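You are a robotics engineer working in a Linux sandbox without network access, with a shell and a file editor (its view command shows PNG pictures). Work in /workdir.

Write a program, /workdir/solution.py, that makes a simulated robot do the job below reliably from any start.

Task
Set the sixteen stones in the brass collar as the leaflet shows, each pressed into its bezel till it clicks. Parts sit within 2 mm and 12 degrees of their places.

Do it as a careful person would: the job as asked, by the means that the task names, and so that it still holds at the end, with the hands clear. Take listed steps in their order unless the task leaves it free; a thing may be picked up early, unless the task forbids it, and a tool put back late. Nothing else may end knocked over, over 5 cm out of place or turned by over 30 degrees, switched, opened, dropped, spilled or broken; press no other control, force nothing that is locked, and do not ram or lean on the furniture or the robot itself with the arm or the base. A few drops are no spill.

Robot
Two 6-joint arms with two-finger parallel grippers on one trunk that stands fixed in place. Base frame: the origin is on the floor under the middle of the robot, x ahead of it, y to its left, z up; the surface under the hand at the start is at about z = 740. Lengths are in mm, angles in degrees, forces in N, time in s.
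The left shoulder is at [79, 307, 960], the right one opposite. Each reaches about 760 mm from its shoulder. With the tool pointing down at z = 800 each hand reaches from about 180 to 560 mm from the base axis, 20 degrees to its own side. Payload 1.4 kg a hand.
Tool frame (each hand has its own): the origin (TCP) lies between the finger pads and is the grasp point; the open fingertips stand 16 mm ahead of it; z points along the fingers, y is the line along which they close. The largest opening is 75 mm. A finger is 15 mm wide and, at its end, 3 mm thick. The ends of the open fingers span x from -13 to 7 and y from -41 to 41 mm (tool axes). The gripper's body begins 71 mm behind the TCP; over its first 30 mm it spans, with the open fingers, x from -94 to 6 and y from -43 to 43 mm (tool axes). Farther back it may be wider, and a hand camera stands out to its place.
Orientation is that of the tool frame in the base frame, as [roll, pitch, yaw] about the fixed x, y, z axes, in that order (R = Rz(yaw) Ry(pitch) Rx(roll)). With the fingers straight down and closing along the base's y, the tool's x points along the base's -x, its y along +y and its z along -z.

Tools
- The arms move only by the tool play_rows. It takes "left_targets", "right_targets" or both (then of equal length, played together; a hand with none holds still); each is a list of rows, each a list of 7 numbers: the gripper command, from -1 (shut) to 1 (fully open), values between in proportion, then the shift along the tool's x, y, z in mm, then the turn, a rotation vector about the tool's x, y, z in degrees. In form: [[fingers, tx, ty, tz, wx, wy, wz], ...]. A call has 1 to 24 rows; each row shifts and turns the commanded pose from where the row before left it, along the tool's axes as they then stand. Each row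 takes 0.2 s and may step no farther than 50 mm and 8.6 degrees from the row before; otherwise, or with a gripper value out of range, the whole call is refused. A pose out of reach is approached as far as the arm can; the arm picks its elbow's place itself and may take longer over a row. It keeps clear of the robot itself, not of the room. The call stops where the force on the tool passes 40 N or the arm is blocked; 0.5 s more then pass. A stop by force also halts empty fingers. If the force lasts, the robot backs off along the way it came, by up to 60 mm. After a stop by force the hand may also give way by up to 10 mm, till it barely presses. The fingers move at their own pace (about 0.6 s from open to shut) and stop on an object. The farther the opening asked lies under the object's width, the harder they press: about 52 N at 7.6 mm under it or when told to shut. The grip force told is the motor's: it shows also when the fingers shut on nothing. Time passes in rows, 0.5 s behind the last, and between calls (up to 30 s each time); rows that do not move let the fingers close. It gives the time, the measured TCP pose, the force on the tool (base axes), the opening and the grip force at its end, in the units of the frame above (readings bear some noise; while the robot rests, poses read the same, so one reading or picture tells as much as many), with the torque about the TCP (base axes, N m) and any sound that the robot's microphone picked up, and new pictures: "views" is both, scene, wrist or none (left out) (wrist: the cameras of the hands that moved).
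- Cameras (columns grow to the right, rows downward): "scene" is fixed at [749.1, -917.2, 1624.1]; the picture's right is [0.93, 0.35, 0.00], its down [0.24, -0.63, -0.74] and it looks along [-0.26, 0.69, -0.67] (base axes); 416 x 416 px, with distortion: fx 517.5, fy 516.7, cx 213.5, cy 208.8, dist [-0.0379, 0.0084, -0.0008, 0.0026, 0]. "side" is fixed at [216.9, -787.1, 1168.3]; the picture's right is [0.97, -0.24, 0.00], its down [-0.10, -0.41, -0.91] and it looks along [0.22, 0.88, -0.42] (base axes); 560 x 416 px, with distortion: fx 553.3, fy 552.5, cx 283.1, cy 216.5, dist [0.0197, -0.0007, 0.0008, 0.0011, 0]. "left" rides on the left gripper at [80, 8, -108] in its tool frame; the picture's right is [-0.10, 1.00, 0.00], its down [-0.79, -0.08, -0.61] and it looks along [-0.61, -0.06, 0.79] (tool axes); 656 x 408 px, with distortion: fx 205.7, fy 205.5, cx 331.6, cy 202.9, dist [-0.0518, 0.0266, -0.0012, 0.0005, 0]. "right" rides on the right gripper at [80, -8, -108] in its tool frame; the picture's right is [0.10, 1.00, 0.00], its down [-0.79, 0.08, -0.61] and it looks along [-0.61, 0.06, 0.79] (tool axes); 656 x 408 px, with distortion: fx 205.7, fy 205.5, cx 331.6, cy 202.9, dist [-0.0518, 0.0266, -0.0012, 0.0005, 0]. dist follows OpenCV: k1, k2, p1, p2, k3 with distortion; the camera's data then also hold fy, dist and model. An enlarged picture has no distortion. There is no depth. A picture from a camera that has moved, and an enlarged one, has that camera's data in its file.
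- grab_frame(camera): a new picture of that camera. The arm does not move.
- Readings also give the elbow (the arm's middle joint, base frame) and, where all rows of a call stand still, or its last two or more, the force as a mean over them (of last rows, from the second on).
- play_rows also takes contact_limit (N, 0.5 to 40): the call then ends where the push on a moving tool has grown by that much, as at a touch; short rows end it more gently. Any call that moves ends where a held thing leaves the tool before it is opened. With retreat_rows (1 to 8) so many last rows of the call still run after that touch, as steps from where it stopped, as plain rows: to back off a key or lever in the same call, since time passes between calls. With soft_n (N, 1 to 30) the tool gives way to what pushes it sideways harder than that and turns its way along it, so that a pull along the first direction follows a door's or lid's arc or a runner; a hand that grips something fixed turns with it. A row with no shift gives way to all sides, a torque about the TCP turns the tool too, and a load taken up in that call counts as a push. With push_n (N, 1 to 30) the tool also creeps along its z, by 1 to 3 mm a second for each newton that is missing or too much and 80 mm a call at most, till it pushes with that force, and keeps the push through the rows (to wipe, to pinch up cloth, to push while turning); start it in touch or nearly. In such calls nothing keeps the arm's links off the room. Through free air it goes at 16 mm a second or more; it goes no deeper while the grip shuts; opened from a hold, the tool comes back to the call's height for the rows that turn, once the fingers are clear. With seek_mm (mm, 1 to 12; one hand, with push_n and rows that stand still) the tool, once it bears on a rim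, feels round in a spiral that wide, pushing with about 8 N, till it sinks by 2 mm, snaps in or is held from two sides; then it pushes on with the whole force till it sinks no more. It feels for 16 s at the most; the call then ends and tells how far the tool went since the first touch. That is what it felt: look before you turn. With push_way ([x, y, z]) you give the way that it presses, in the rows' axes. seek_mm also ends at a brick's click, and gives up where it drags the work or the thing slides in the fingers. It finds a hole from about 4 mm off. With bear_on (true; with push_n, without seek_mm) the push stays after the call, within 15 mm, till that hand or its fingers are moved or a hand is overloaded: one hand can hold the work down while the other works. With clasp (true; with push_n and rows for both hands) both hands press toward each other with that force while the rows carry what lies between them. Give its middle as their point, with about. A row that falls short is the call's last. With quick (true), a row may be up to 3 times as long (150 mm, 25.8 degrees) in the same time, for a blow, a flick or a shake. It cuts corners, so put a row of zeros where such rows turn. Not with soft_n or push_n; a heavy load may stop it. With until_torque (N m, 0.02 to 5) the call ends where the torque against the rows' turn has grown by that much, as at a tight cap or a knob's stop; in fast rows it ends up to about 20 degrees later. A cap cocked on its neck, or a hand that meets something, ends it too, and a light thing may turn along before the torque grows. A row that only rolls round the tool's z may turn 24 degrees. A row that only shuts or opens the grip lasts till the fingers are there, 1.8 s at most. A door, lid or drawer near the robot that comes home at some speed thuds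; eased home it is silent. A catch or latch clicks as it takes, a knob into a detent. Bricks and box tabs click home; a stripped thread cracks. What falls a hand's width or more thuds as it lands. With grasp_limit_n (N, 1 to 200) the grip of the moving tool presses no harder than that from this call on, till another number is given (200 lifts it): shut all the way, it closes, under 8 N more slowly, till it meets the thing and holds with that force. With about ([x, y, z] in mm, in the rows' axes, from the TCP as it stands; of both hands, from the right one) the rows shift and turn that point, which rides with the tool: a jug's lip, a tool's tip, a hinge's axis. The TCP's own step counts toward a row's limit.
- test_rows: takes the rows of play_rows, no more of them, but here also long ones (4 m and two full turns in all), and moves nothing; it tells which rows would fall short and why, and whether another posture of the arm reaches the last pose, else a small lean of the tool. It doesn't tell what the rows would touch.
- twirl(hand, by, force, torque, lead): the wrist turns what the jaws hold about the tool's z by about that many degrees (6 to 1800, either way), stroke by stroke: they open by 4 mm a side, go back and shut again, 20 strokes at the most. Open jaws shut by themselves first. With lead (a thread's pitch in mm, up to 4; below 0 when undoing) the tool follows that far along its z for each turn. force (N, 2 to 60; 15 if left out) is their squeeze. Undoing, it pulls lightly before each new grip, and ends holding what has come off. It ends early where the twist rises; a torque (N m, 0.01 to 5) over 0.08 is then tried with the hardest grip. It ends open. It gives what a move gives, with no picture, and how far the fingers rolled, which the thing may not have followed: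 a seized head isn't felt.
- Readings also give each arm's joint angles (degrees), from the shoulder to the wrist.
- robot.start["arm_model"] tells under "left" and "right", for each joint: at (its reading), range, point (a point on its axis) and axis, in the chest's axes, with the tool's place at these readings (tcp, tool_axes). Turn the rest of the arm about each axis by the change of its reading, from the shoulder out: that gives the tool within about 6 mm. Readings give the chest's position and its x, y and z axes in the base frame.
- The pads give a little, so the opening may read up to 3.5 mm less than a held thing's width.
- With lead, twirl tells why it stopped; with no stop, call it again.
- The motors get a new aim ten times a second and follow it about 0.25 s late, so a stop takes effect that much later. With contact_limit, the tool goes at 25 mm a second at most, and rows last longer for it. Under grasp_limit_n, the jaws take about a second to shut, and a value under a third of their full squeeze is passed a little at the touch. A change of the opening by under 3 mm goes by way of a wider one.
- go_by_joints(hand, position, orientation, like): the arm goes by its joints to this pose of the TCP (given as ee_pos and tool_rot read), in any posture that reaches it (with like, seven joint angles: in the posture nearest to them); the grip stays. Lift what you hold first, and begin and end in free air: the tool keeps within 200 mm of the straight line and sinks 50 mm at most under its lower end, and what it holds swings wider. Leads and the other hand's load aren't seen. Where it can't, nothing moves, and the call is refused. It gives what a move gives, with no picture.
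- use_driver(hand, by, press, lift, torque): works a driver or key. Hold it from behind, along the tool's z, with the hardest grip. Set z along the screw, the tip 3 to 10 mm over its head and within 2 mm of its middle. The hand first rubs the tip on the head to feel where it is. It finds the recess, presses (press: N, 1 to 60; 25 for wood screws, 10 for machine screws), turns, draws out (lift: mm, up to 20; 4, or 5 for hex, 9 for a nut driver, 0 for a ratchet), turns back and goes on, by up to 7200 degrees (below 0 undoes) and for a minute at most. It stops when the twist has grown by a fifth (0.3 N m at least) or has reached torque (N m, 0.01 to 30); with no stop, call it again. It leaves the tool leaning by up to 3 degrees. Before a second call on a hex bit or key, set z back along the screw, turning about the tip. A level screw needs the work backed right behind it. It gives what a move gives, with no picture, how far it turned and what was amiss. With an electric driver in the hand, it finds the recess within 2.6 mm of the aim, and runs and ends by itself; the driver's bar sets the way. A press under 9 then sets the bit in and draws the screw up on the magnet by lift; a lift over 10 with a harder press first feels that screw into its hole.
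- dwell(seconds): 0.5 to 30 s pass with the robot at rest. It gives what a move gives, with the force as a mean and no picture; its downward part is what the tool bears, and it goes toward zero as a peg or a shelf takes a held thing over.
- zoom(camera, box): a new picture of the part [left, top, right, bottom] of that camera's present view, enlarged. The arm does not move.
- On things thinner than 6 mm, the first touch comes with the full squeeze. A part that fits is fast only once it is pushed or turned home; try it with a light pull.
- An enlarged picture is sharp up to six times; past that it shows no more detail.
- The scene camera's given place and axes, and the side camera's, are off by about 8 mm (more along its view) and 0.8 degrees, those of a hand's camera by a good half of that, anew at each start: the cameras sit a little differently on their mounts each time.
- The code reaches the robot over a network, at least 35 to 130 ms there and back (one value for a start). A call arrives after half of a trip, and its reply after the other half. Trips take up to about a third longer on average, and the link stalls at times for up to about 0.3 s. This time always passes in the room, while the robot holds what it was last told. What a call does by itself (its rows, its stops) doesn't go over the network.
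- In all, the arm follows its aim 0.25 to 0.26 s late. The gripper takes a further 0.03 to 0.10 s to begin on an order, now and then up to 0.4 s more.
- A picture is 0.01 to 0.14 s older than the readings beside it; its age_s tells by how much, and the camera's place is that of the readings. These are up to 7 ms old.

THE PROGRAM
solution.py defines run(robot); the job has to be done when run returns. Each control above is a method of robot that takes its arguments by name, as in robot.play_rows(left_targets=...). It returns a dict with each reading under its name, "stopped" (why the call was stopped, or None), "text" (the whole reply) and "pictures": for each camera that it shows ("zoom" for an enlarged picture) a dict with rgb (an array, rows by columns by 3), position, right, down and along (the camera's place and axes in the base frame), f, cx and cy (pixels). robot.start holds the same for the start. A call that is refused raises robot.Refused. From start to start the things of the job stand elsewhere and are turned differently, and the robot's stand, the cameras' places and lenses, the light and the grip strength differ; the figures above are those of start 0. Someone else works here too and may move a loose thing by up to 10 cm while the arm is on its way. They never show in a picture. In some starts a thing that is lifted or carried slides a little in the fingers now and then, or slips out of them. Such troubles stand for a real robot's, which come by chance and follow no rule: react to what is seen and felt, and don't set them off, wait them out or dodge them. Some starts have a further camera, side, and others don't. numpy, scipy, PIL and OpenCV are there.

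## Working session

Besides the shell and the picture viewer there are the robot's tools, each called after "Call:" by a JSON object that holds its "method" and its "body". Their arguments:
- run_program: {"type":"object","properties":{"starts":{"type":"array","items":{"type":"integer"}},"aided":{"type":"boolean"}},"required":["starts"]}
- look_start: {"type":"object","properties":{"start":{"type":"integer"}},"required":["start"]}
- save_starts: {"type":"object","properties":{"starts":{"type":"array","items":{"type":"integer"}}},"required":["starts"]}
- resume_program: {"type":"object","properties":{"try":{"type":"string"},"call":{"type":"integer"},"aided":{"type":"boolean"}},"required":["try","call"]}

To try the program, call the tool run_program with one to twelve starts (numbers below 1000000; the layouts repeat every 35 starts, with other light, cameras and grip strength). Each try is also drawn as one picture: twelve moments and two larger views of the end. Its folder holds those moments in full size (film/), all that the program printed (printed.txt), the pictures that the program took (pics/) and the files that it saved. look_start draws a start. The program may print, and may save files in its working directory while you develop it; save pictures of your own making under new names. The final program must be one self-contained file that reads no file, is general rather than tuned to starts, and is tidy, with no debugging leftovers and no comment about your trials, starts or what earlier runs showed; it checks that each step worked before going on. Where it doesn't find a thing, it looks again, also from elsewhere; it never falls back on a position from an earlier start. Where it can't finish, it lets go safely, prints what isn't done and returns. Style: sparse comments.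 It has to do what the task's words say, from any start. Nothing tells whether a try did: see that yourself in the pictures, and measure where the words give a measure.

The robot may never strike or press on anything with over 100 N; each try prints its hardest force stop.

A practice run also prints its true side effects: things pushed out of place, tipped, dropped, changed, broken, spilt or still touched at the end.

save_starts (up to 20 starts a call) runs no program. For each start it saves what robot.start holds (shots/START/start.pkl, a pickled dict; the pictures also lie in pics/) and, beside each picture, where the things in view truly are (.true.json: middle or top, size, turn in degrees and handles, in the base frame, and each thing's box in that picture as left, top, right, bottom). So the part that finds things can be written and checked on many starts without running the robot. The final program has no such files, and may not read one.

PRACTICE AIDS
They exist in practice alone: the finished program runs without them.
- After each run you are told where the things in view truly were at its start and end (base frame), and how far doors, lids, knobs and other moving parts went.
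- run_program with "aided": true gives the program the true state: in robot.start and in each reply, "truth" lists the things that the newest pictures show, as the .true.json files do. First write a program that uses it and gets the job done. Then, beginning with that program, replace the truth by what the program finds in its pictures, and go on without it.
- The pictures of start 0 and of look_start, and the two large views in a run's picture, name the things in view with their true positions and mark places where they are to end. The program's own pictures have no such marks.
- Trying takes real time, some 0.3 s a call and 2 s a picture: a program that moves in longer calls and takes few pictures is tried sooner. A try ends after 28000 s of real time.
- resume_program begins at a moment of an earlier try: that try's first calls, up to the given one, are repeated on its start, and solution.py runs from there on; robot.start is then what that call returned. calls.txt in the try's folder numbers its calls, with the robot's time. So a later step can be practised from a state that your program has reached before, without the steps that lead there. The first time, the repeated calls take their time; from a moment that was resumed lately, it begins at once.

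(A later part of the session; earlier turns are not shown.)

```bash
cd /workdir && cat src/d_setup.py src/c_arm.py
```

```text
# ---------------------------------------------------------------- getting one's bearings

class Trouble(Exception):
    pass


def beside(arm, ahead, outward, height, heading=0.0, tilt=0.0):
    """A hand pose given from the arm's foot, mirrored for the right arm."""
    pose = frame(pointing(heading * arm.sign, tilt), [ahead, outward * arm.sign, 0])
    pose = arm.world @ pose
    pose[2, 3] = height
    return pose


def park(arm):
    arm.travel(beside(arm, 190, 170, 120, 40), 70)


def calibrate_tips(arm):
    """Finds the fingertips in the camera's frame; two openings give their distance."""
    eye, local = arm.eye[:3, 3], apply(inv(arm.eye), np.array([-2.0, 0, -1]))[0]
    for aside in (100, 30, 170, -40, 230, 65, 135, 0):
        arm.travel(frame(pointing(0, 0), [-300, aside * arm.sign, 45]), 70)
        ends, gaps = [], []
        for gap in (68, 10):
            arm.set_gap(gap, 5)
            ends.append(finger_ends(View(arm.enlarge(local, 115), arm.eye)))
            gaps.append(arm.opening())
        if any(end is None for end in ends):
            log('tips none')  #D
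            continue
        (wide, narrow), middles = np.diff(ends, axis=1)[:, 0], np.mean(ends, 1)
        scale = (gaps[0] - gaps[1]) / (wide[1] - narrow[1])
        log('tips', arm.side, middles.ravel(), scale, wide, narrow * scale - [0, gaps[1], 0])  #D
        if abs(scale - 1) < .3 and norm(middles[0] - middles[1]) < 1 and abs(wide[2]) < 3.5:
            arm.tip_seen = apply(inv(arm.eye), eye + (middles.mean(0) - eye) * scale)[0]
            return arm.adopt(arm.errors)
    raise Trouble(f'the {arm.side} fingertips are not to be made out')


def sight_collar(arm, slack):
    view = arm.look(COLLAR_MIDDLE, 300)
    before = view.pose  #D
    middle = align_to_collar(view, slack, least=150)
    if middle is not None:
        arm.learn(view, middle)
        log(' sight', view.angles, view.quality, apply(view.pose @ inv(before), middle)[0] - middle) if 0 else 0  #D
    else:  #D
        log(' sight failed', view.angles, getattr(view, 'quality', None))  #D
    return middle is not None


def look_down_on(arm, point):
    hands = arm.viewpoints(point, (260, 320, 380))
    if len(hands):
        steepness = unit((hands @ arm.eye)[:, :3, 3] - point)[:, 2]
        arm.gap = 0
        arm.travel(hands[(steepness - arm.distance(hands) / 900).argmax()], 70, rest=2)


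def match_collar(arm):
    """Searches a wide view for the collar, for all likely errors of the wrist, and adopts a good match."""
    view, matches = arm.look(COLLAR_MIDDLE, 790), []
    for errors in grid(range(-9, 10, 3), (-5, 0, 5)) @ np.eye(len(ERROR_SIZES))[[3, 5]]:
        arm.assume(arm.collar, errors)
        view.pose = arm.hand() @ arm.eye
        matches.append((*find_collar(view, np.eye(4), 220, range(-24, 25, 4)), errors))
    score, pose, errors = max(matches, key=lambda match: match[0])
    log('collar', score, (arm.collar @ pose)[:3, 3], rotvec(pose[:3, :3]), errors[[3, 5]])  #D
    arm.assume(arm.collar @ pose, errors)
    return score > .45


def locate_collar(arm, guess):
    for ahead, outward, heading in ((300, -170, -15), (380, -280, 0), (380, -40, -30), (300, -330, 20)):
        arm.assume(guess)
        arm.travel(beside(arm, ahead, outward, 230, heading, 35), rest=2)
        for _ in range(3):
            if not match_collar(arm):
                break
            if sight_collar(arm, 25):
                return
            look_down_on(arm, COLLAR_MIDDLE)
    arm.assume(guess)
    raise Trouble('the collar is not to be found')


def calibrate_joints(arm):
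    """Looks at the collar from postures that differ as much as can be."""
    hands = arm.viewpoints(COLLAR_MIDDLE, (210, 260, 320, 380))
    postures = arm.joints(hands) * [2, 2, 2, 1.5, 2, 1]
    chosen = [0]
    for _ in range(11):
        chosen.append(norm(postures[:, None] - postures[chosen[1:] or chosen], axis=2).min(1).argmax())
    chosen = chosen[1:]
    while chosen:
        nearest = chosen[arm.distance(hands[chosen]).argmin()]
        chosen.remove(nearest)
        arm.travel(hands[nearest], 70, rest=2)
        sight_collar(arm, 30 if len(arm.sightings) < 5 else 12)
    log('errors', arm.errors, 'rms', np.sqrt((arm.residual ** 2).mean(0)), 'tip', arm.tip[:3, 3] - TIP, 't', arm.reply['time'])  #D
    if len(arm.sightings) < 6:
        raise Trouble(f'the {arm.side} hand sees too little of the collar')


def calibrate(arms):
    guess = arms[0].collar
    park(arms[1])
    for arm in arms:
        locate_collar(arm, guess)
        calibrate_tips(arm)
        calibrate_joints(arm)
        park(arm)
        guess = arm.foot @ inv(arm.world)


# ---------------------------------------------------------------- an arm

# joint offsets, shift and turn of the collar, shift and turn of the camera on its mount
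ERROR_SIZES = np.array([1, 1, 1, 3, 3, 3, 30, 30, 3, 3, 6, 6, 6, .5, .5, .5])
SHAKE = np.array([.35, 1, -1, 1, 1, 1])
# degrees that the joints give way for a newton pressed down, by the lever in millimetres
GIVE = np.degrees(1e-3 / np.array([80, 80, 80, 16, 16, 16]))


class Arm:
    def __init__(self, robot, side, collar):
        self.robot, self.side = robot, side
        self.sign = 1 if side == 'left' else -1
        self.foot = frame(position=np.array(robot.start['chest position']) + [60, 300 * self.sign, 0])
        self.sightings, self.clicks, self.drift = [], 0, np.zeros(3)
        self.take_reading(robot.start)
        self.aim = self.reading
        self.gap = self.reply[side + '_finger_gap']
        self.lens = robot.start['pictures'][side]
        self.given_mount = inv(self.foot @ self.aim) @ camera_pose(self.lens)
        self.tip_seen = apply(inv(self.given_mount), TIP)[0]
        self.assume(collar)

    # -- what the readings mean

    def model(self, errors):
        world = inv(self.collar @ frame(rot_about(2, errors[9]), errors[6:9])) @ self.foot
        mount = frame(position=errors[10:13]) @ self.given_mount @ frame(rot(errors[13:16]))
        return errors[:6], world, mount

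    def adopt(self, errors):
        self.errors = errors
        self.offsets, self.world, self.mount = self.model(errors)
        self.tip = frame(position=apply(self.mount, self.tip_seen)[0])
        self.eye = inv(self.tip) @ self.mount

    def assume(self, collar, errors=np.zeros(len(ERROR_SIZES))):
        self.collar = collar
        self.adopt(errors)

    def learn(self, view, middle):
        """Refits the joint and camera errors, given a view whose pose the collar has shown."""
        self.sightings.append((view.angles, view.pose, middle))
        angles, poses, middles = map(np.array, zip(*self.sightings))
        weights = 200 / np.maximum(norm(poses[:, :3, 3] - middles, axis=1, keepdims=True), 200)

        def misfit(errors):
            offsets, world, mount = self.model(errors)
            wrong = world @ forward(angles + offsets) @ mount @ inv(poses)
            shifts = apply(wrong, middles[:, None])[:, 0] - middles
            return np.r_[(np.c_[shifts, 3 * rotvec(wrong[:, :3, :3])] * weights).ravel() / .7, errors / ERROR_SIZES]

        fit = least_squares(misfit, self.errors, loss='soft_l1', x_scale=ERROR_SIZES, max_nfev=20)
        self.adopt(fit.x)
        self.residual = fit.fun[:-len(ERROR_SIZES)].reshape(-1, 6) * .7 / weights / [1, 1, 1, 3, 3, 3]  #D

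    def take_reading(self, reply):
        rotation = Rotation.from_euler('xyz', reply[self.side + '_tool_rot'], degrees=True).as_matrix()
        self.reply, self.reading = reply, inv(self.foot) @ frame(rotation, reply[self.side + '_ee_pos'] + self.drift)
        self.listen(reply)

    def listen(self, reply):
        self.clicks += any(line.startswith('heard') and 'snap' in line for line in reply['text'].splitlines())

    def hand_at(self, angles):
        return self.world @ forward(angles + self.offsets) @ self.tip

    def hand(self):
        return self.hand_at(inverse(self.reading)[0])

    def aimed_hand(self):
        return self.hand_at(inverse(self.aim)[0])

    def joints(self, hand):
        return inverse(inv(self.world) @ hand @ inv(self.tip))[0] - self.offsets

    def room(self, hand):
        """How far poses keep ahead of the robot's own plate and trunk."""
        x, _, z = np.moveaxis(apply(self.foot @ inv(self.world) @ hand, OUTERMOST), -1, 0)
        return (x - np.interp(z, (860, 900), (172, 125))).min(-1)

    def ease(self, hand):
        """How far poses lie within the arm's limits, in degrees; below 0 they are out of reach."""
        angles, spare = inverse(inv(self.world) @ hand @ inv(self.tip))
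        base, _, elbow, wrist, yaw, roll = np.moveaxis(angles - self.offsets, -1, 0)
        limits = [elbow - 34, 160 - elbow, 84 - abs(wrist), 80 - abs(yaw), 113 - abs(roll), 75 - abs(base),
                  self.room(hand) / 3]
        return np.where(spare > 0, np.min(limits, 0), -99)

    def distance(self, hands):
        return np.abs(self.joints(hands) - inverse(self.aim)[0]).max(-1)

    def opening(self):
        return self.reply[self.side + '_finger_gap']

    def has_dropped(self):
        return 'left the tool' in (self.reply['stopped'] or '')

    # -- moving

    def play(self, path, rest=0, **options):
        """Runs through a list of joint angles; tells whether all of it was done."""
        grip, rows = float(np.clip(self.gap / 37.5 - 1, -1, 1)), []
        for angles in path:
            goal = forward(angles)
            shift, turn = goal[:3, 3] - self.aim[:3, 3], rotvec(self.aim[:3, :3].T @ goal[:3, :3])
            count = int(max(norm(shift) / 49.5, norm(turn) / 8.5)) + 1
            for _ in range(count):
                step = shift @ self.aim[:3, :3] / count
                rows.append([grip, *step.tolist(), *(turn / count).tolist()])
                self.aim = self.aim @ frame(rot(turn / count), step)
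        rows += [[grip] + [0.0] * 6] * rest
        for first in range(0, len(rows), 24):
            self.take_reading(self.robot.play_rows(**{self.side + '_targets': rows[first:first + 24]}, **options))
            hear(self)  #D
            if self.reply['stopped'] or 'out of reach' in self.reply['text']:
                log('  stop', self.side, self.reply['stopped'], [x[55:150] for x in self.reply['text'].split('\n') if 'reach' in x])  #D
                self.aim = self.reading
                return False
        return True

    def route(self, hands, pace=1.0):
        """Joint angles, row by row, for a smooth way from the present aim through the poses."""
        corners = [inverse(self.aim)[0]] + [self.joints(hand) for hand in hands]
        parts, dense = np.linspace(0, 1, 41)[1:], [corners[:1]]
        for start, end in zip(corners, corners[1:]):
            poses = self.hand_at(start + np.outer(parts, end - start))
            first, last = self.hand_at(np.array([start, end]))[:, :3, 3]
            line = first + np.outer(parts, last - first)
            if norm(last - first) < 80 and np.abs(end - start).max() < 25:
                poses[:, :3, 3] = line
            poses[:, 2, 3] = np.maximum(poses[:, 2, 3], line[:, 2])
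            poses[:-1, 0, 3] -= np.minimum(self.room(poses[:-1]), 0)
            dense.append(self.joints(poses))
        dense = np.vstack(dense)
        tools = forward(dense)
        steps = inv(tools[:-1]) @ tools[1:]
        cost = np.maximum(norm(steps[:, :3, 3], axis=1) / 45, norm(rotvec(steps[:, :3, :3]), axis=1) / 8)
        done = np.r_[0, np.cumsum(cost + 1e-9)]
        count = int(done[-1] * np.pi / 2 / pace + 2.5)
        marks = done[-1] * (1 - np.cos(np.pi * np.arange(1, count + 1) / count)) / 2
        return np.column_stack([np.interp(marks, done, joint) for joint in dense.T])

    def move(self, *hands, pace=1.0, rest=1, settle=0.0):
        """With settle, a fading shake of that many degrees frees the joints from their friction."""
        path = list(self.route(hands, pace))
        if settle:
            count = 6 + int(10 * settle)
            path += [path[-1] + SHAKE * settle * (1 - i / count) * (-1) ** i for i in range(count + 1)]
        done = self.play(path, 0 if settle else rest)
        if settle or norm(self.reading[:3, 3] - self.aim[:3, 3]) > 9:
            self.aim = self.reading
        return done

    def travel(self, goal, level=45.0, **options):
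        """Up, across and down, with the fingertips at least that high on the way."""
        for ahead in (0, 30):
            here = frame(position=(ahead, 0, ahead / 4)) @ self.aimed_hand()
            ways = [raised(pose, level - pose[2, 3]) for pose in (here, goal) if pose[2, 3] < level - 1]
            if self.move(*[here][:ahead], *ways, goal, **options) or self.distance(goal) < 6 or self.has_dropped():
                return

    def set_gap(self, gap, rest=2, **options):
        self.gap = gap
        return self.play([], rest, **options)

    def levers(self, point):
        """How a point that rides with the hand moves for a degree of each joint."""
        angles = inverse(self.reading)[0] + np.vstack([np.zeros(6), np.eye(6) * .01])
        places = apply(self.hand_at(angles), point)[:, 0]
        return (places[1:] - places[0]).T / .01

    def steer(self, point, goal, tolerance):
        """Brings a point of the hand to a goal, mostly by the wrist, whose joints stick least."""
        for _ in range(10):
            error = goal - apply(self.hand(), point)[0]
            if norm(error[:2]) < tolerance and abs(error[2]) < 1.8:
                return
            if norm((self.aim - self.reading)[:3, 3]) > 12 or self.has_dropped():
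                break
            error[2] -= np.clip(error[2], -.8, .8)
            levers = self.levers(point) * [.15, .5, .1, 1, 1, 0]
            step = levers.T @ np.linalg.solve(levers @ levers.T + np.eye(3) * .05, .7 * error)
            self.play([inverse(self.aim)[0] + step * [.15, .5, .1, 1, 1, 0]])
        log('   steer left', error)  #D

    def bear_down(self, shift, *forces):
        """Shifts the aim, then lays it so far below that the tips press with those forces, one after the other."""
        path = list(self.route([frame(position=shift) @ self.aimed_hand()]))
        give = -np.degrees(self.levers(np.zeros(3))[2]) * GIVE
        return self.play(path + [path[-1] + give * force for force in forces])

    def descend(self, goal, *forces):
        """Lowers the fingertips to a point in steps, and bears down there; tells whether they have got there."""
        for step in range(4):
            above = self.hand()[2, 3] - goal[2]
            self.steer(np.zeros(3), goal + [0, 0, above], 1.2)
            if step > 1 and above < 8:
                self.bear_down([0, 0, -above], *forces)
                error = self.hand()[:3, 3] - goal
                return norm(error[:2]) < 2.5 and abs(error[2]) < 4
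            self.bear_down([0, 0, 4 - above])
        return False

    # -- seeing

    def enlarge(self, local, width):
        """A picture about that many millimetres wide round a point that is given in the camera's frame."""
        size, f = np.array(self.lens['rgb'].shape[1::-1]), self.lens['f']
        box = size * np.clip(width * f / local[2] / size[0], 1 / 6, 1)
        centre = local[:2] / local[2] * f + [self.lens['cx'], self.lens['cy']]
        corner = np.clip(centre - box / 2, 0, size - box)
        reply = self.robot.zoom(camera=self.side, box=[int(v) for v in (*corner, *(corner + box))])
        self.listen(reply)
        note(reply)  #D
        return reply['pictures']['zoom']

    def look(self, target, width):
        picture = self.enlarge(apply(inv(self.hand() @ self.eye), target)[0], width)
        reading = inv(self.foot) @ camera_pose(picture) @ inv(self.given_mount)
        self.drift, self.reading = self.drift + (reading - self.reading)[:3, 3], reading
        hand = self.hand()
        view = View(picture, hand @ self.eye,
                    [apply(hand, piece) for piece in finger_pieces(self.opening()) + [GRIPPER_BODY]])
        view.angles, view.hand = inverse(self.reading)[0], hand
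        return view

    def viewpoints(self, target, distances):
        """Hand poses in reach that show a point clear of the fingers."""
        bearing = azimuth(target - self.world[:3, 3])
        options = grid(np.arange(-100, 101, 20) + bearing, range(-30, 46, 15), (-.6, 0, .6), (.15, .4), distances)
        heading, tilt, aside, ahead, distance = options.T
        rotations = pointing(heading, tilt)
        spot = self.eye[:3, 3] + unit(np.c_[-ahead, aside, np.ones_like(ahead)]) * distance[:, None]
        hands = frame(rotations, target - np.einsum('nij,nj->ni', rotations, spot))
        points = apply(hands, np.vstack(finger_pieces(75) + [GRIPPER_BODY, CAMERA_BOX]))
        clear = (points[..., 2].min(1) > 44) & (points[..., 0].max(1) < 70)
        own = (hands[:, 0, 3] - self.world[0, 3] > 170) & (self.sign * (hands[:, 1, 3] - self.world[1, 3]) > -420)
        return hands[clear & own & (self.ease(hands) > 3)]
```

```bash
cd /workdir && sed -n 83,125p runs/041_start49/log.txt | cut -c1-200; grep -h "^errors" runs/04[01]_*/log.txt runs/037_*/log.txt | cut -c1-200; grep -c "sight failed" runs/0{3[3-9],4}*/log.txt | grep -v ":0"
```

```text
PLAN oval blue stone at -18 degrees right set [-164. -310.   -6.] (-9, 22)->(0, 22) held [-4.1  0.  -4.8] gap 22 cost 2.7 tilt 0->0 t 544.4 #58
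  hover [81.3 82.5  8.1] [-2.  -0.1 -1.2] -0.1 
   steer left [-1.5 -0.6 -0.3] 
   steer left [-1.4 -0.1  0. ] 
   steer left [-1.5 -0.1  0. ] 
  stop right stopped in row 2 (right hand): the force on the tool passed its limit at 40 N (the readings are from after the stop); the commanded pose is now the measured one [] 
  touch [ 3.8 -2.1  1.3] [-0.2 -0.2  3. ] 
   steer left [-3.4  0.1 -0.2] 
   steer left [-3.2 -0.4  0. ] 
   steer left [-3.1 -0.3  0. ] 
  touch [3.3 0.4 9.7] [-6.7 -1.  24.1] 
   steer left [-1.9 -0.  -0.3] 
   steer left [-1.6 -0.2  0. ] 
   steer left [-1.9 -0.2  0. ] 
  touch [ 1.8  0.5 10. ] [-7.9 -1.2 23.8] 
MISHAP the fingers do not get round it #59
found oval blue [-165. -311.   -6.] t0 2 0.62 | d [-4.7 -5.9 -0.3] yaw -0.9  #61
PLAN oval blue stone at -18 degrees right set [-165. -311.   -6.] (80, 12)->(-270, 12) held [-5.2 -0.  -5. ] gap 38 cost 3.5 tilt 0->0 t 606.4 #61
  hover [77.2 78.3  6. ] [ 0.   0.8 -0. ] 0.2 
  touch [-0.7 -0.4 -0.7] [ 0.1 -0.2  3.2] 
  shut 20.2 21.6 moved [0. 0. 0.] 0.0 under -0.9 ray -0.7 [6.1 6.2] 
EXP oval -2.98 -1.2 2 
  over [-0.1 -0.  -0.1] [5.3 6.5] [175.    2.8]  
    err [ 2.  -1.9 -3.1] 0.5 fix [0.2 0.2 0.4] [0.6 0.3 0.1] 
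   steer left [0.9 0.2 0. ] 
  over [0.4 0.  0.3] [5.  5.3] [167.    2.7]  
    err [0.2 1.1 0.8] -0.6 fix [ 0.3 -0.3  0.3] [0.6 0.4 0. ] 
  over [ 0.4 -0.2  0.3] [4.8 5.5] [165.   3.]  
    err [0.2 0.3 1.9] 0.6 fix [ 0.6 -0.6  0.8] [0.7 0.4 0. ] 
  drop oval blue [-107.  -39.   12.] t0 | d [ 0.4 -0.7  0.8] yaw -1.6  
  lies oval blue [-106.  -35.    8.] t0 [0] | d [-0.4 -0.4 -0.7] yaw -2.0  
  bad False 0 761.0 
    heard: snap 
  press [-0.3  0.5 -0.9] [0.  0.4 7.1] 
SAVE 4 660.7 
PLAN small white stone at 26 degrees left set [-189.  -69.   -6.] (-19, 12)->(-15, 12) held [-7.1  0.  -4.6] gap 31 cost 1.0 tilt 0->0 t 660.7 #70
  hover [74.2 86.9  4.1] [-0.6 -1.7  5.2] -0.8 
  touch [-0.4 -0.3 -0.5] [ 0.5 -0.4  3.3] 
  shut 13.4 15.0 moved [0. 0. 0.] 0.0 under -0.6 ray -0.69 [5.6 6.1] 
EXP small 2.91 4.0 2 
  over [0.3 0.2 0.2] [4.7 3.6] [505.    2.4]  
    err [ 1.5  0.3 -0.4] 0.0 fix [-0.2 -0.8  1.2] [-0.2 -0.1 -0. ] 
   steer left [-1.4  0.3  0. ] 
errors [  0.3   0.1   0.4   0.3  -1.2  -2.4 -14.7   0.4  -4.8  -3.8   6.7  -0.7  -9.1   0.2   0.3   0.2] rms [0.8 0.9 1.1 0.4 0.3 0.2] tip [-0.7 -0.6 -1. ] t 59.6 
errors [ 0.2  0.7  0.6  4.5 -1.5  0.2  6.6 -8.3  1.3 -0.5  3.4  2.4  5.9 -0.5  0.2  0.1] rms [1.1 1.  1.9 0.3 0.3 0.2] tip [2.6 0.4 0.2] t 113.0 
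errors [-0.2  0.1  0.8  0.5  1.5 -0.7 -8.  20.2 -3.1  0.1  1.   2.  -4.1 -0.2 -0.1 -0.1] rms [1.1 0.7 0.8 0.2 0.2 0.1] tip [-0.5  1.1 -3.5] t 65.8 
errors [ -0.4   0.7  -0.4  -2.8   1.   -1.7 -18.8   0.9   1.3   3.2  -1.2  -1.5  -7.3   0.4   0.   -0. ] rms [1.1 0.9 0.5 0.1 0.1 0.1] tip [-2.6 -0.1 -5.6] t 122.1 
errors [-0.5 -0.1  0.7  0.9  1.4  1.4 -9.5 24.5 -5.   3.7  2.7 -2.5  0.8  0.2  0.1  0.2] rms [0.6 1.4 1.8 0.3 0.2 0.2] tip [0.5 0.2 0.4] t 55.1 
errors [  0.4   0.6   0.4   2.1  -1.4  -2.8   5.4 -11.2   0.5  -3.7  -4.1   2.8   5.3   0.   -0.2  -0.3] rms [1.3 1.  0.9 0.3 0.3 0.2] tip [ 1.4 -0.8 -1.1] t 129.9 
errors [  0.4   0.2   0.5   0.4  -1.4  -2.1 -15.7  -4.3  -4.7  -4.1   5.1  -1.   -4.9   0.1   0.   -0. ] rms [1.  1.2 1.3 0.3 0.3 0.2] tip [ 1.8 -0.  -2.2] t 59.6 
errors [ 0.1  0.9  0.3  4.6 -1.5  1.   8.4 -2.4  0.7 -0.3  3.3  2.4  5.  -0.3  0.8  0.4] rms [1.1 1.5 1.8 0.3 0.3 0.2] tip [1.3 2.1 0.8] t 114.0 
errors [ -0.1   0.1   0.5   0.8   1.4  -0.2 -15.7  17.   -2.8   0.1   4.5  -1.   -9.3   0.1  -0.2  -0.1] rms [1.2 1.2 0.9 0.2 0.2 0.1] tip [ 0.4 -0.8 -2.3] t 59.2 
errors [  0.2   0.2  -0.1  -2.5   1.   -1.9 -14.2  -1.3  -1.1  -3.8   1.   -4.    2.7   0.5   0.3   0.2] rms [0.6 1.  1.  0.1 0.1 0.2] tip [ 1.1  1.5 -2.2] t 118.2 
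errors [ -0.4   0.1   0.7   0.7   1.4   1.5 -13.   15.9  -5.3   3.8   8.3  -4.5  -6.7  -0.2  -0.3  -0.1] rms [1.  1.1 1.5 0.3 0.3 0.2] tip [1.2 1.1 0.5] t 52.6 
errors [  0.4   0.6   0.4   2.1  -1.5  -2.9  -0.6 -11.3   0.7  -3.5   1.9   1.9  -0.8   0.    0.   -0.1] rms [1.5 1.1 0.9 0.3 0.2 0.2] tip [ 0.2  0.2 -1.5] t 124.5 
errors [-0.1  0.3 -0.   3.1  1.1 -4.2  2.2 13.2  0.6  0.1 -1.7  5.1 -1.2 -0.  -0.  -0.2] rms [1.1 1.  0.9 0.2 0.2 0.1] tip [-0.8  2.  -2.2] t 59.1 
errors [  0.5   0.1   0.4  -1.5  -1.9  -0.2  -6.1 -21.4  -3.3  -4.1  -0.5  -0.3  -1.9   0.   -0.1  -0.1] rms [1.  0.8 1.3 0.3 0.3 0.2] tip [-0.5  0.1 -3.1] t 128.2 
errors [-0.6  0.3  0.1  3.3  1.7 -1.7  7.8 21.3 -2.1  7.6  3.1  2.2  7.7 -0.   0.5  0.2] rms [1.  1.1 0.9 0.3 0.2 0.2] tip [ 1.3  0.1 -1.6] t 62.2 
errors [ 0.1  0.4  0.3  2.  -1.5 -0.8  7.8 -4.4  1.1 -0.1  1.1  3.3  4.5 -0.5  0.3  0.1] rms [1.  1.1 1.  0.2 0.3 0.2] tip [-0.5  0.4 -3.6] t 131.2 
errors [ -0.1   0.2   0.2  -3.    0.9  -0.1  -0.   12.   -4.4   0.2   2.3   0.2 -13.8   0.4   0.4   0.3] rms [1.2 0.8 0.9 0.2 0.2 0.2] tip [-0.5  0.8 -2.5] t 58.6 
errors [ -0.2   0.7   0.2   2.5   1.2   4.7 -15.6   8.8   2.7   0.    4.3   4.6 -10.    0.1   0.    0. ] rms [1.2 1.2 1.1 0.2 0.4 0.2] tip [-0.9  0.6 -1.7] t 126.5 
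errors [  0.2   0.2   0.4  -0.   -1.    1.2 -26.2  -0.8  -2.2  -0.2   8.4  -1.9  -8.1   0.3  -0.2  -0.1] rms [1.  1.2 1.1 0.2 0.3 0.2] tip [-0.5  0.2 -2.3] t 63.9 
errors [ -0.5   0.2   0.5   1.4   1.1   0.7 -11.   13.7  -0.3   4.2   8.    4.3 -11.8   0.4   0.1   0. ] rms [1.3 0.6 1.3 0.3 0.3 0.2] tip [ 0.2 -1.4 -1.2] t 132.2 
errors [-0.   0.2  0.2  0.6 -0.1  0.2 -8.7  5.4 -1.  -0.1  1.2 -3.3 -8.1 -0.   0.4  0.4] rms [1.2 1.1 1.4 0.2 0.3 0.2] tip [-0.4  0.5 -3.6] t 61.0 
errors [-0.2  0.3  0.1 -1.4 -0.7 -1.9  9.5 -3.1 -2.   3.8  3.7 -6.  -3.2  0.1  0.   0.1] rms [1.2 0.7 1.  0.2 0.2 0.2] tip [-0.5  0.3 -3.2] t 123.8 
errors [-0.1 -0.2  0.7  0.4  0.9  3.4 -9.8 15.4 -2.1  0.2  4.4  2.7 -6.7  0.2  0.1  0.1] rms [1.3 0.6 1.5 0.3 0.3 0.1] tip [ 0.9  0.  -1.2] t 66.8 
errors [  0.1   0.4   0.1  -1.7   1.6  -1.4 -24.   -0.1  -0.5  -3.6   5.3   0.3  -8.8   0.1  -0.3  -0.3] rms [1.  0.9 0.8 0.2 0.3 0.2] tip [-1.   0.8 -3.6] t 132.1 
errors [-0.   0.5 -0.2  0.5 -0.1  3.7 -2.7  5.5 -1.9 -0.1 -0.5  2.6 -2.1  0.   0.2  0.2] rms [1.1 0.9 1.  0.2 0.2 0.2] tip [ 0.1  0.1 -2.6] t 62.9 
errors [  0.5   0.3   0.4  -2.5  -2.1   2.4  11.2 -11.2  -2.8  -3.8  -7.2   1.   -2.5  -0.1   0.2   0.2] rms [1.  0.9 1.1 0.2 0.2 0.1] tip [-0.9 -0.2 -3.1] t 129.1 
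errors [  0.    0.4   0.2  -2.    0.3  -0.9 -15.    3.5  -6.1   0.1   0.   -2.8  -6.3   0.1  -0.4  -0.2] rms [1.3 0.8 1.5 0.3 0.3 0.2] tip [ 0.9  0.2 -0.2] t 62.9 
errors [  0.3   0.5   0.3  -0.8  -2.1   1.1   2.8 -17.9   0.6  -0.6   5.8   1.4  -3.8   0.   -0.3  -0.2] rms [0.7 1.  0.8 0.2 0.3 0.2] tip [ 0.4  0.7 -3. ] t 144.3 
errors [ -0.4   0.3   0.6   1.    0.9   1.  -13.6  18.2  -3.1   3.8  -0.3  -2.   -1.   -0.2   0.5   0.5] rms [1.  1.2 1.4 0.4 0.3 0.2] tip [-0.2  0.5 -2.7] t 68.5 
errors [-0.5  0.7  0.1  3.   0.9 -1.8  3.3 22.3 -1.5  8.8 -2.9 -3.8  7.8 -0.   0.2  0.2] rms [2.  1.8 1.9 0.3 0.5 0.2] tip [ 0.6 -2.7  1.7] t 136.3 
errors [-0.3  0.3  0.3  0.1  0.2 -2.2 -5.   8.  -4.6  3.5  6.3  0.8 -1.6 -0.   0.1 -0. ] rms [1.  1.2 1.  0.2 0.3 0.2] tip [ 0.  -1.8 -0.7] t 61.1 
errors [-0.1  0.4  0.5 -2.3  0.4 -0.8 15.1 10.6  0.2  0.9 -2.7 -1.1  3.9  0.2  0.1  0. ] rms [1.  1.1 1.1 0.1 0.3 0.2] tip [ 1.3 -0.1 -4.5] t 125.3 
errors [ -0.2   0.1   0.5   0.2  -0.7   1.9  12.  -11.9  -3.5   3.5   1.9  -0.2   8.9  -0.1   0.1   0.1] rms [1.5 0.8 1.4 0.3 0.3 0.2] tip [-1.2 -0.1 -0.9] t 70.4 
errors [ -0.6   0.4   0.1  -2.5   2.2   1.4 -30.    2.1  -0.6   4.7  -3.1  -1.3   1.6   0.1   0.2   0.3] rms [0.8 1.2 1.9 0.2 0.2 0.3] tip [ 2.1  0.2 -1.9] t 127.5 
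errors [ 0.4  0.3 -0.1 -2.  -1.9 -1.4 -8.9 -6.6 -1.9 -4.2 -2.4 -2.5 -8.8 -0.4  0.2  0.2] rms [1.  1.2 1.  0.2 0.2 0.2] tip [-0.7 -1.4 -4.2] t 63.9 
errors [ 0.   0.7 -0.   1.2 -1.1  3.7 11.1  3.8 -0.4  0.2  1.5  1.6 -1.2  0.3  0.2  0.2] rms [0.8 1.4 1.6 0.3 0.3 0.2] tip [ 1.9  1.2 -3.3] t 133.0 
errors [ -0.2   0.2   0.3   0.4  -1.2  -2.3 -25.8   0.8  -4.6   3.5   6.8  -0.9  -9.6   0.2   0.3   0.2] rms [1.2 1.1 1.  0.3 0.4 0.2] tip [-0.6 -0.8 -1.7] t 55.5 
errors [ -0.2   0.2   0.9   2.1   2.3  -0.8 -30.2  36.6  -3.4   0.5   1.8   0.5  -1.3   0.6   0.5   0.3] rms [1.2 0.9 1.2 0.2 0.3 0.2] tip [-1.4  0.6 -1.4] t 60.1 
errors [ 0.3  0.6  0.4 -0.2  0.4  4.  11.5  7.2  0.3 -4.  -4.7  3.3  2.9  0.2 -0.1 -0. ] rms [0.4 1.3 1.5 0.2 0.1 0.2] tip [ 0.1 -1.1 -2.7] t 122.3 
errors [-0.2  0.2  0.7  0.5  1.5 -0.7 -7.7 20.  -3.3  0.1  1.1  2.  -3.9 -0.2 -0.1 -0.1] rms [1.  0.8 0.8 0.2 0.2 0.1] tip [-0.4  1.  -3.3] t 64.2 
errors [-0.4  0.4 -0.3 -2.5  1.  -1.9 26.1 32.  -0.6  3.5  1.9 -2.6 -3.9  0.4  0.2  0.1] rms [0.7 1.2 0.8 0.1 0.1 0.2] tip [ 0.4 -0.7 -2.1] t 117.3 
errors [-0.5  0.1  0.2 -2.   2.5 -2.7 19.8 13.6 -2.7  4.5 10.   4.  -2.2 -0.2  0.1 -0.1] rms [1.2 0.9 0.9 0.2 0.2 0.2] tip [ 0.5 -0.9 -2.7] t 65.7 
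errors [-0.1  0.7  0.1 -3.1 -2.4 -2.  39.   4.7 -1.4  3.  -3.7 -4.5 -0.6  0.2  0.3  0.2] rms [1.  0.9 1.  0.2 0.2 0.2] tip [ 1.   0.9 -5.6] t 127.8 
errors [  0.2  -0.2   0.8   1.    1.3   1.4 -21.8  24.3  -3.   -3.6   2.1  -2.7  -0.6   0.1   0.1   0.2] rms [0.8 1.5 1.6 0.3 0.2 0.2] tip [-0.4  0.1 -1. ] t 53.7 
errors [ -0.2   0.9  -0.4   2.7  -1.5  -3.  -35.5 -24.3  -0.3   3.3  -4.4   3.1   4.6   0.    0.   -0.1] rms [2.1 1.3 1.4 0.2 0.4 0.2] tip [ 1.4 -0.1 -2.3] t 118.6 
errors [ -0.1   0.2   0.3  -3.2  -1.5  -0.9  28.3 -23.7  -3.8   3.3   2.2   0.6  -6.7  -0.2  -0.1  -0.1] rms [1.1 1.3 1.1 0.3 0.3 0.2] tip [-0.7  0.8 -2.9] t 61.1 
errors [ -0.1   0.    1.   -1.8  -0.7  -1.2  -4.1   3.5  -0.6   0.5   9.4   3.  -17.5   0.2   0.1   0. ] rms [1.2 1.1 1.2 0.4 0.4 0.2] tip [-0.6  0.5 -2.7] t 121.6 
errors [ -0.    0.3  -0.    2.8  -0.2   1.  -38.8  24.8   0.1  -0.3  -2.2   1.8   1.9   0.5   0.1   0. ] rms [1.2 1.2 1.3 0.3 0.3 0.2] tip [ 0.5  0.3 -2.5] t 58.1 
errors [ -0.1   0.4   0.6   1.7   1.1   1.2 -30.9 -11.9  -0.6   0.7  -4.7   1.    2.4   0.2  -0.1  -0. ] rms [1.2 1.  1.3 0.3 0.3 0.2] tip [-0.2  1.  -3.4] t 117.0 
errors [  0.1   0.3   0.9   3.2  -0.3   1.4 -29.1   3.5  -2.4  -0.4  -1.2  -0.8   1.7  -0.1  -0.3  -0.2] rms [1.  1.5 1.4 0.5 0.3 0.2] tip [-0.6 -1.4 -1.4] t 66.7 
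errors [ -0.    0.6   0.3   2.1   0.4  -0.1 -57.9 -27.8   1.    0.4   9.7   3.4  -6.8   0.6   0.1   0. ] rms [1.1 0.9 0.9 0.2 0.2 0.2] tip [ 1.3  0.9 -2.6] t 134.5 
errors [  0.1   0.5  -0.4   1.8  -1.2  -1.2 -24.5   3.1   0.3  -0.4  -1.1  -1.5  -3.1   0.5   0.1   0. ] rms [1.  1.  1.  0.2 0.2 0.1] tip [ 0.2 -1.  -3.1] t 63.2 
errors [  0.5   0.3   0.3   0.1  -2.1   2.5   4.8 -12.9  -3.1  -3.8   1.3   3.2  -5.6   0.4   0.    0. ] rms [0.9 0.9 1.  0.2 0.1 0.2] tip [ 1.2  0.4 -3.2] t 126.4 
errors [  0.3   0.2   0.4   0.9   0.1   3.4 -23.6  11.9  -3.9  -4.2   5.2  -0.2  -0.5  -0.6   0.    0.1] rms [1.5 1.  1.4 0.3 0.3 0.2] tip [0.5 0.7 0.2] t 56.8 
errors [ -0.2   0.5   0.2   2.7  -0.3  -2.4 -46.9 -30.8   0.7   3.9   5.1  -3.7  -6.7  -0.1  -0.1  -0.1] rms [0.9 1.  1.1 0.3 0.4 0.2] tip [ 0.2 -0.2 -2. ] t 123.8 
errors [-0.2  0.2  0.4  1.6  2.1 -1.3 -4.6 26.5 -3.   0.4 -4.5  1.1 -3.2 -0.2 -0.2 -0.2] rms [1.2 1.3 1.  0.1 0.3 0.2] tip [-1.   0.3 -1.3] t 56.6 
errors [ 0.2  0.4  0.2 -2.7 -0.4  2.4 23.8 10.8 -1.9 -4.2  2.3  4.2 -6.6  0.4  0.1  0.1] rms [1.  0.9 0.8 0.3 0.2 0.1] tip [ 0.  -0.8 -2.5] t 133.1 
errors [  0.3  -0.    0.7   0.4  -0.    3.2 -11.6   5.9  -3.4  -4.1  -0.1   2.9  -1.   -0.   -0.5  -0.3] rms [1.2 0.7 1.7 0.3 0.2 0.1] tip [-0.6 -1.3 -0.6] t 68.0 
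errors [  0.5   0.6   0.3   0.7  -0.2   6.8  -9.6 -20.4  -0.3  -7.7   7.1  -1.5  -0.2   0.1  -0.6  -0.2] rms [0.9 1.  1.  0.2 0.3 0.2] tip [ 1.1  0.8 -2.4] t 136.6 
runs/035_start30/log.txt:3
runs/035_start9/log.txt:1
runs/037_start30/log.txt:12
runs/037_start36/log.txt:1
runs/037_start50/log.txt:1
runs/040_start44/log.txt:1
runs/041_start49/log.txt:2
```

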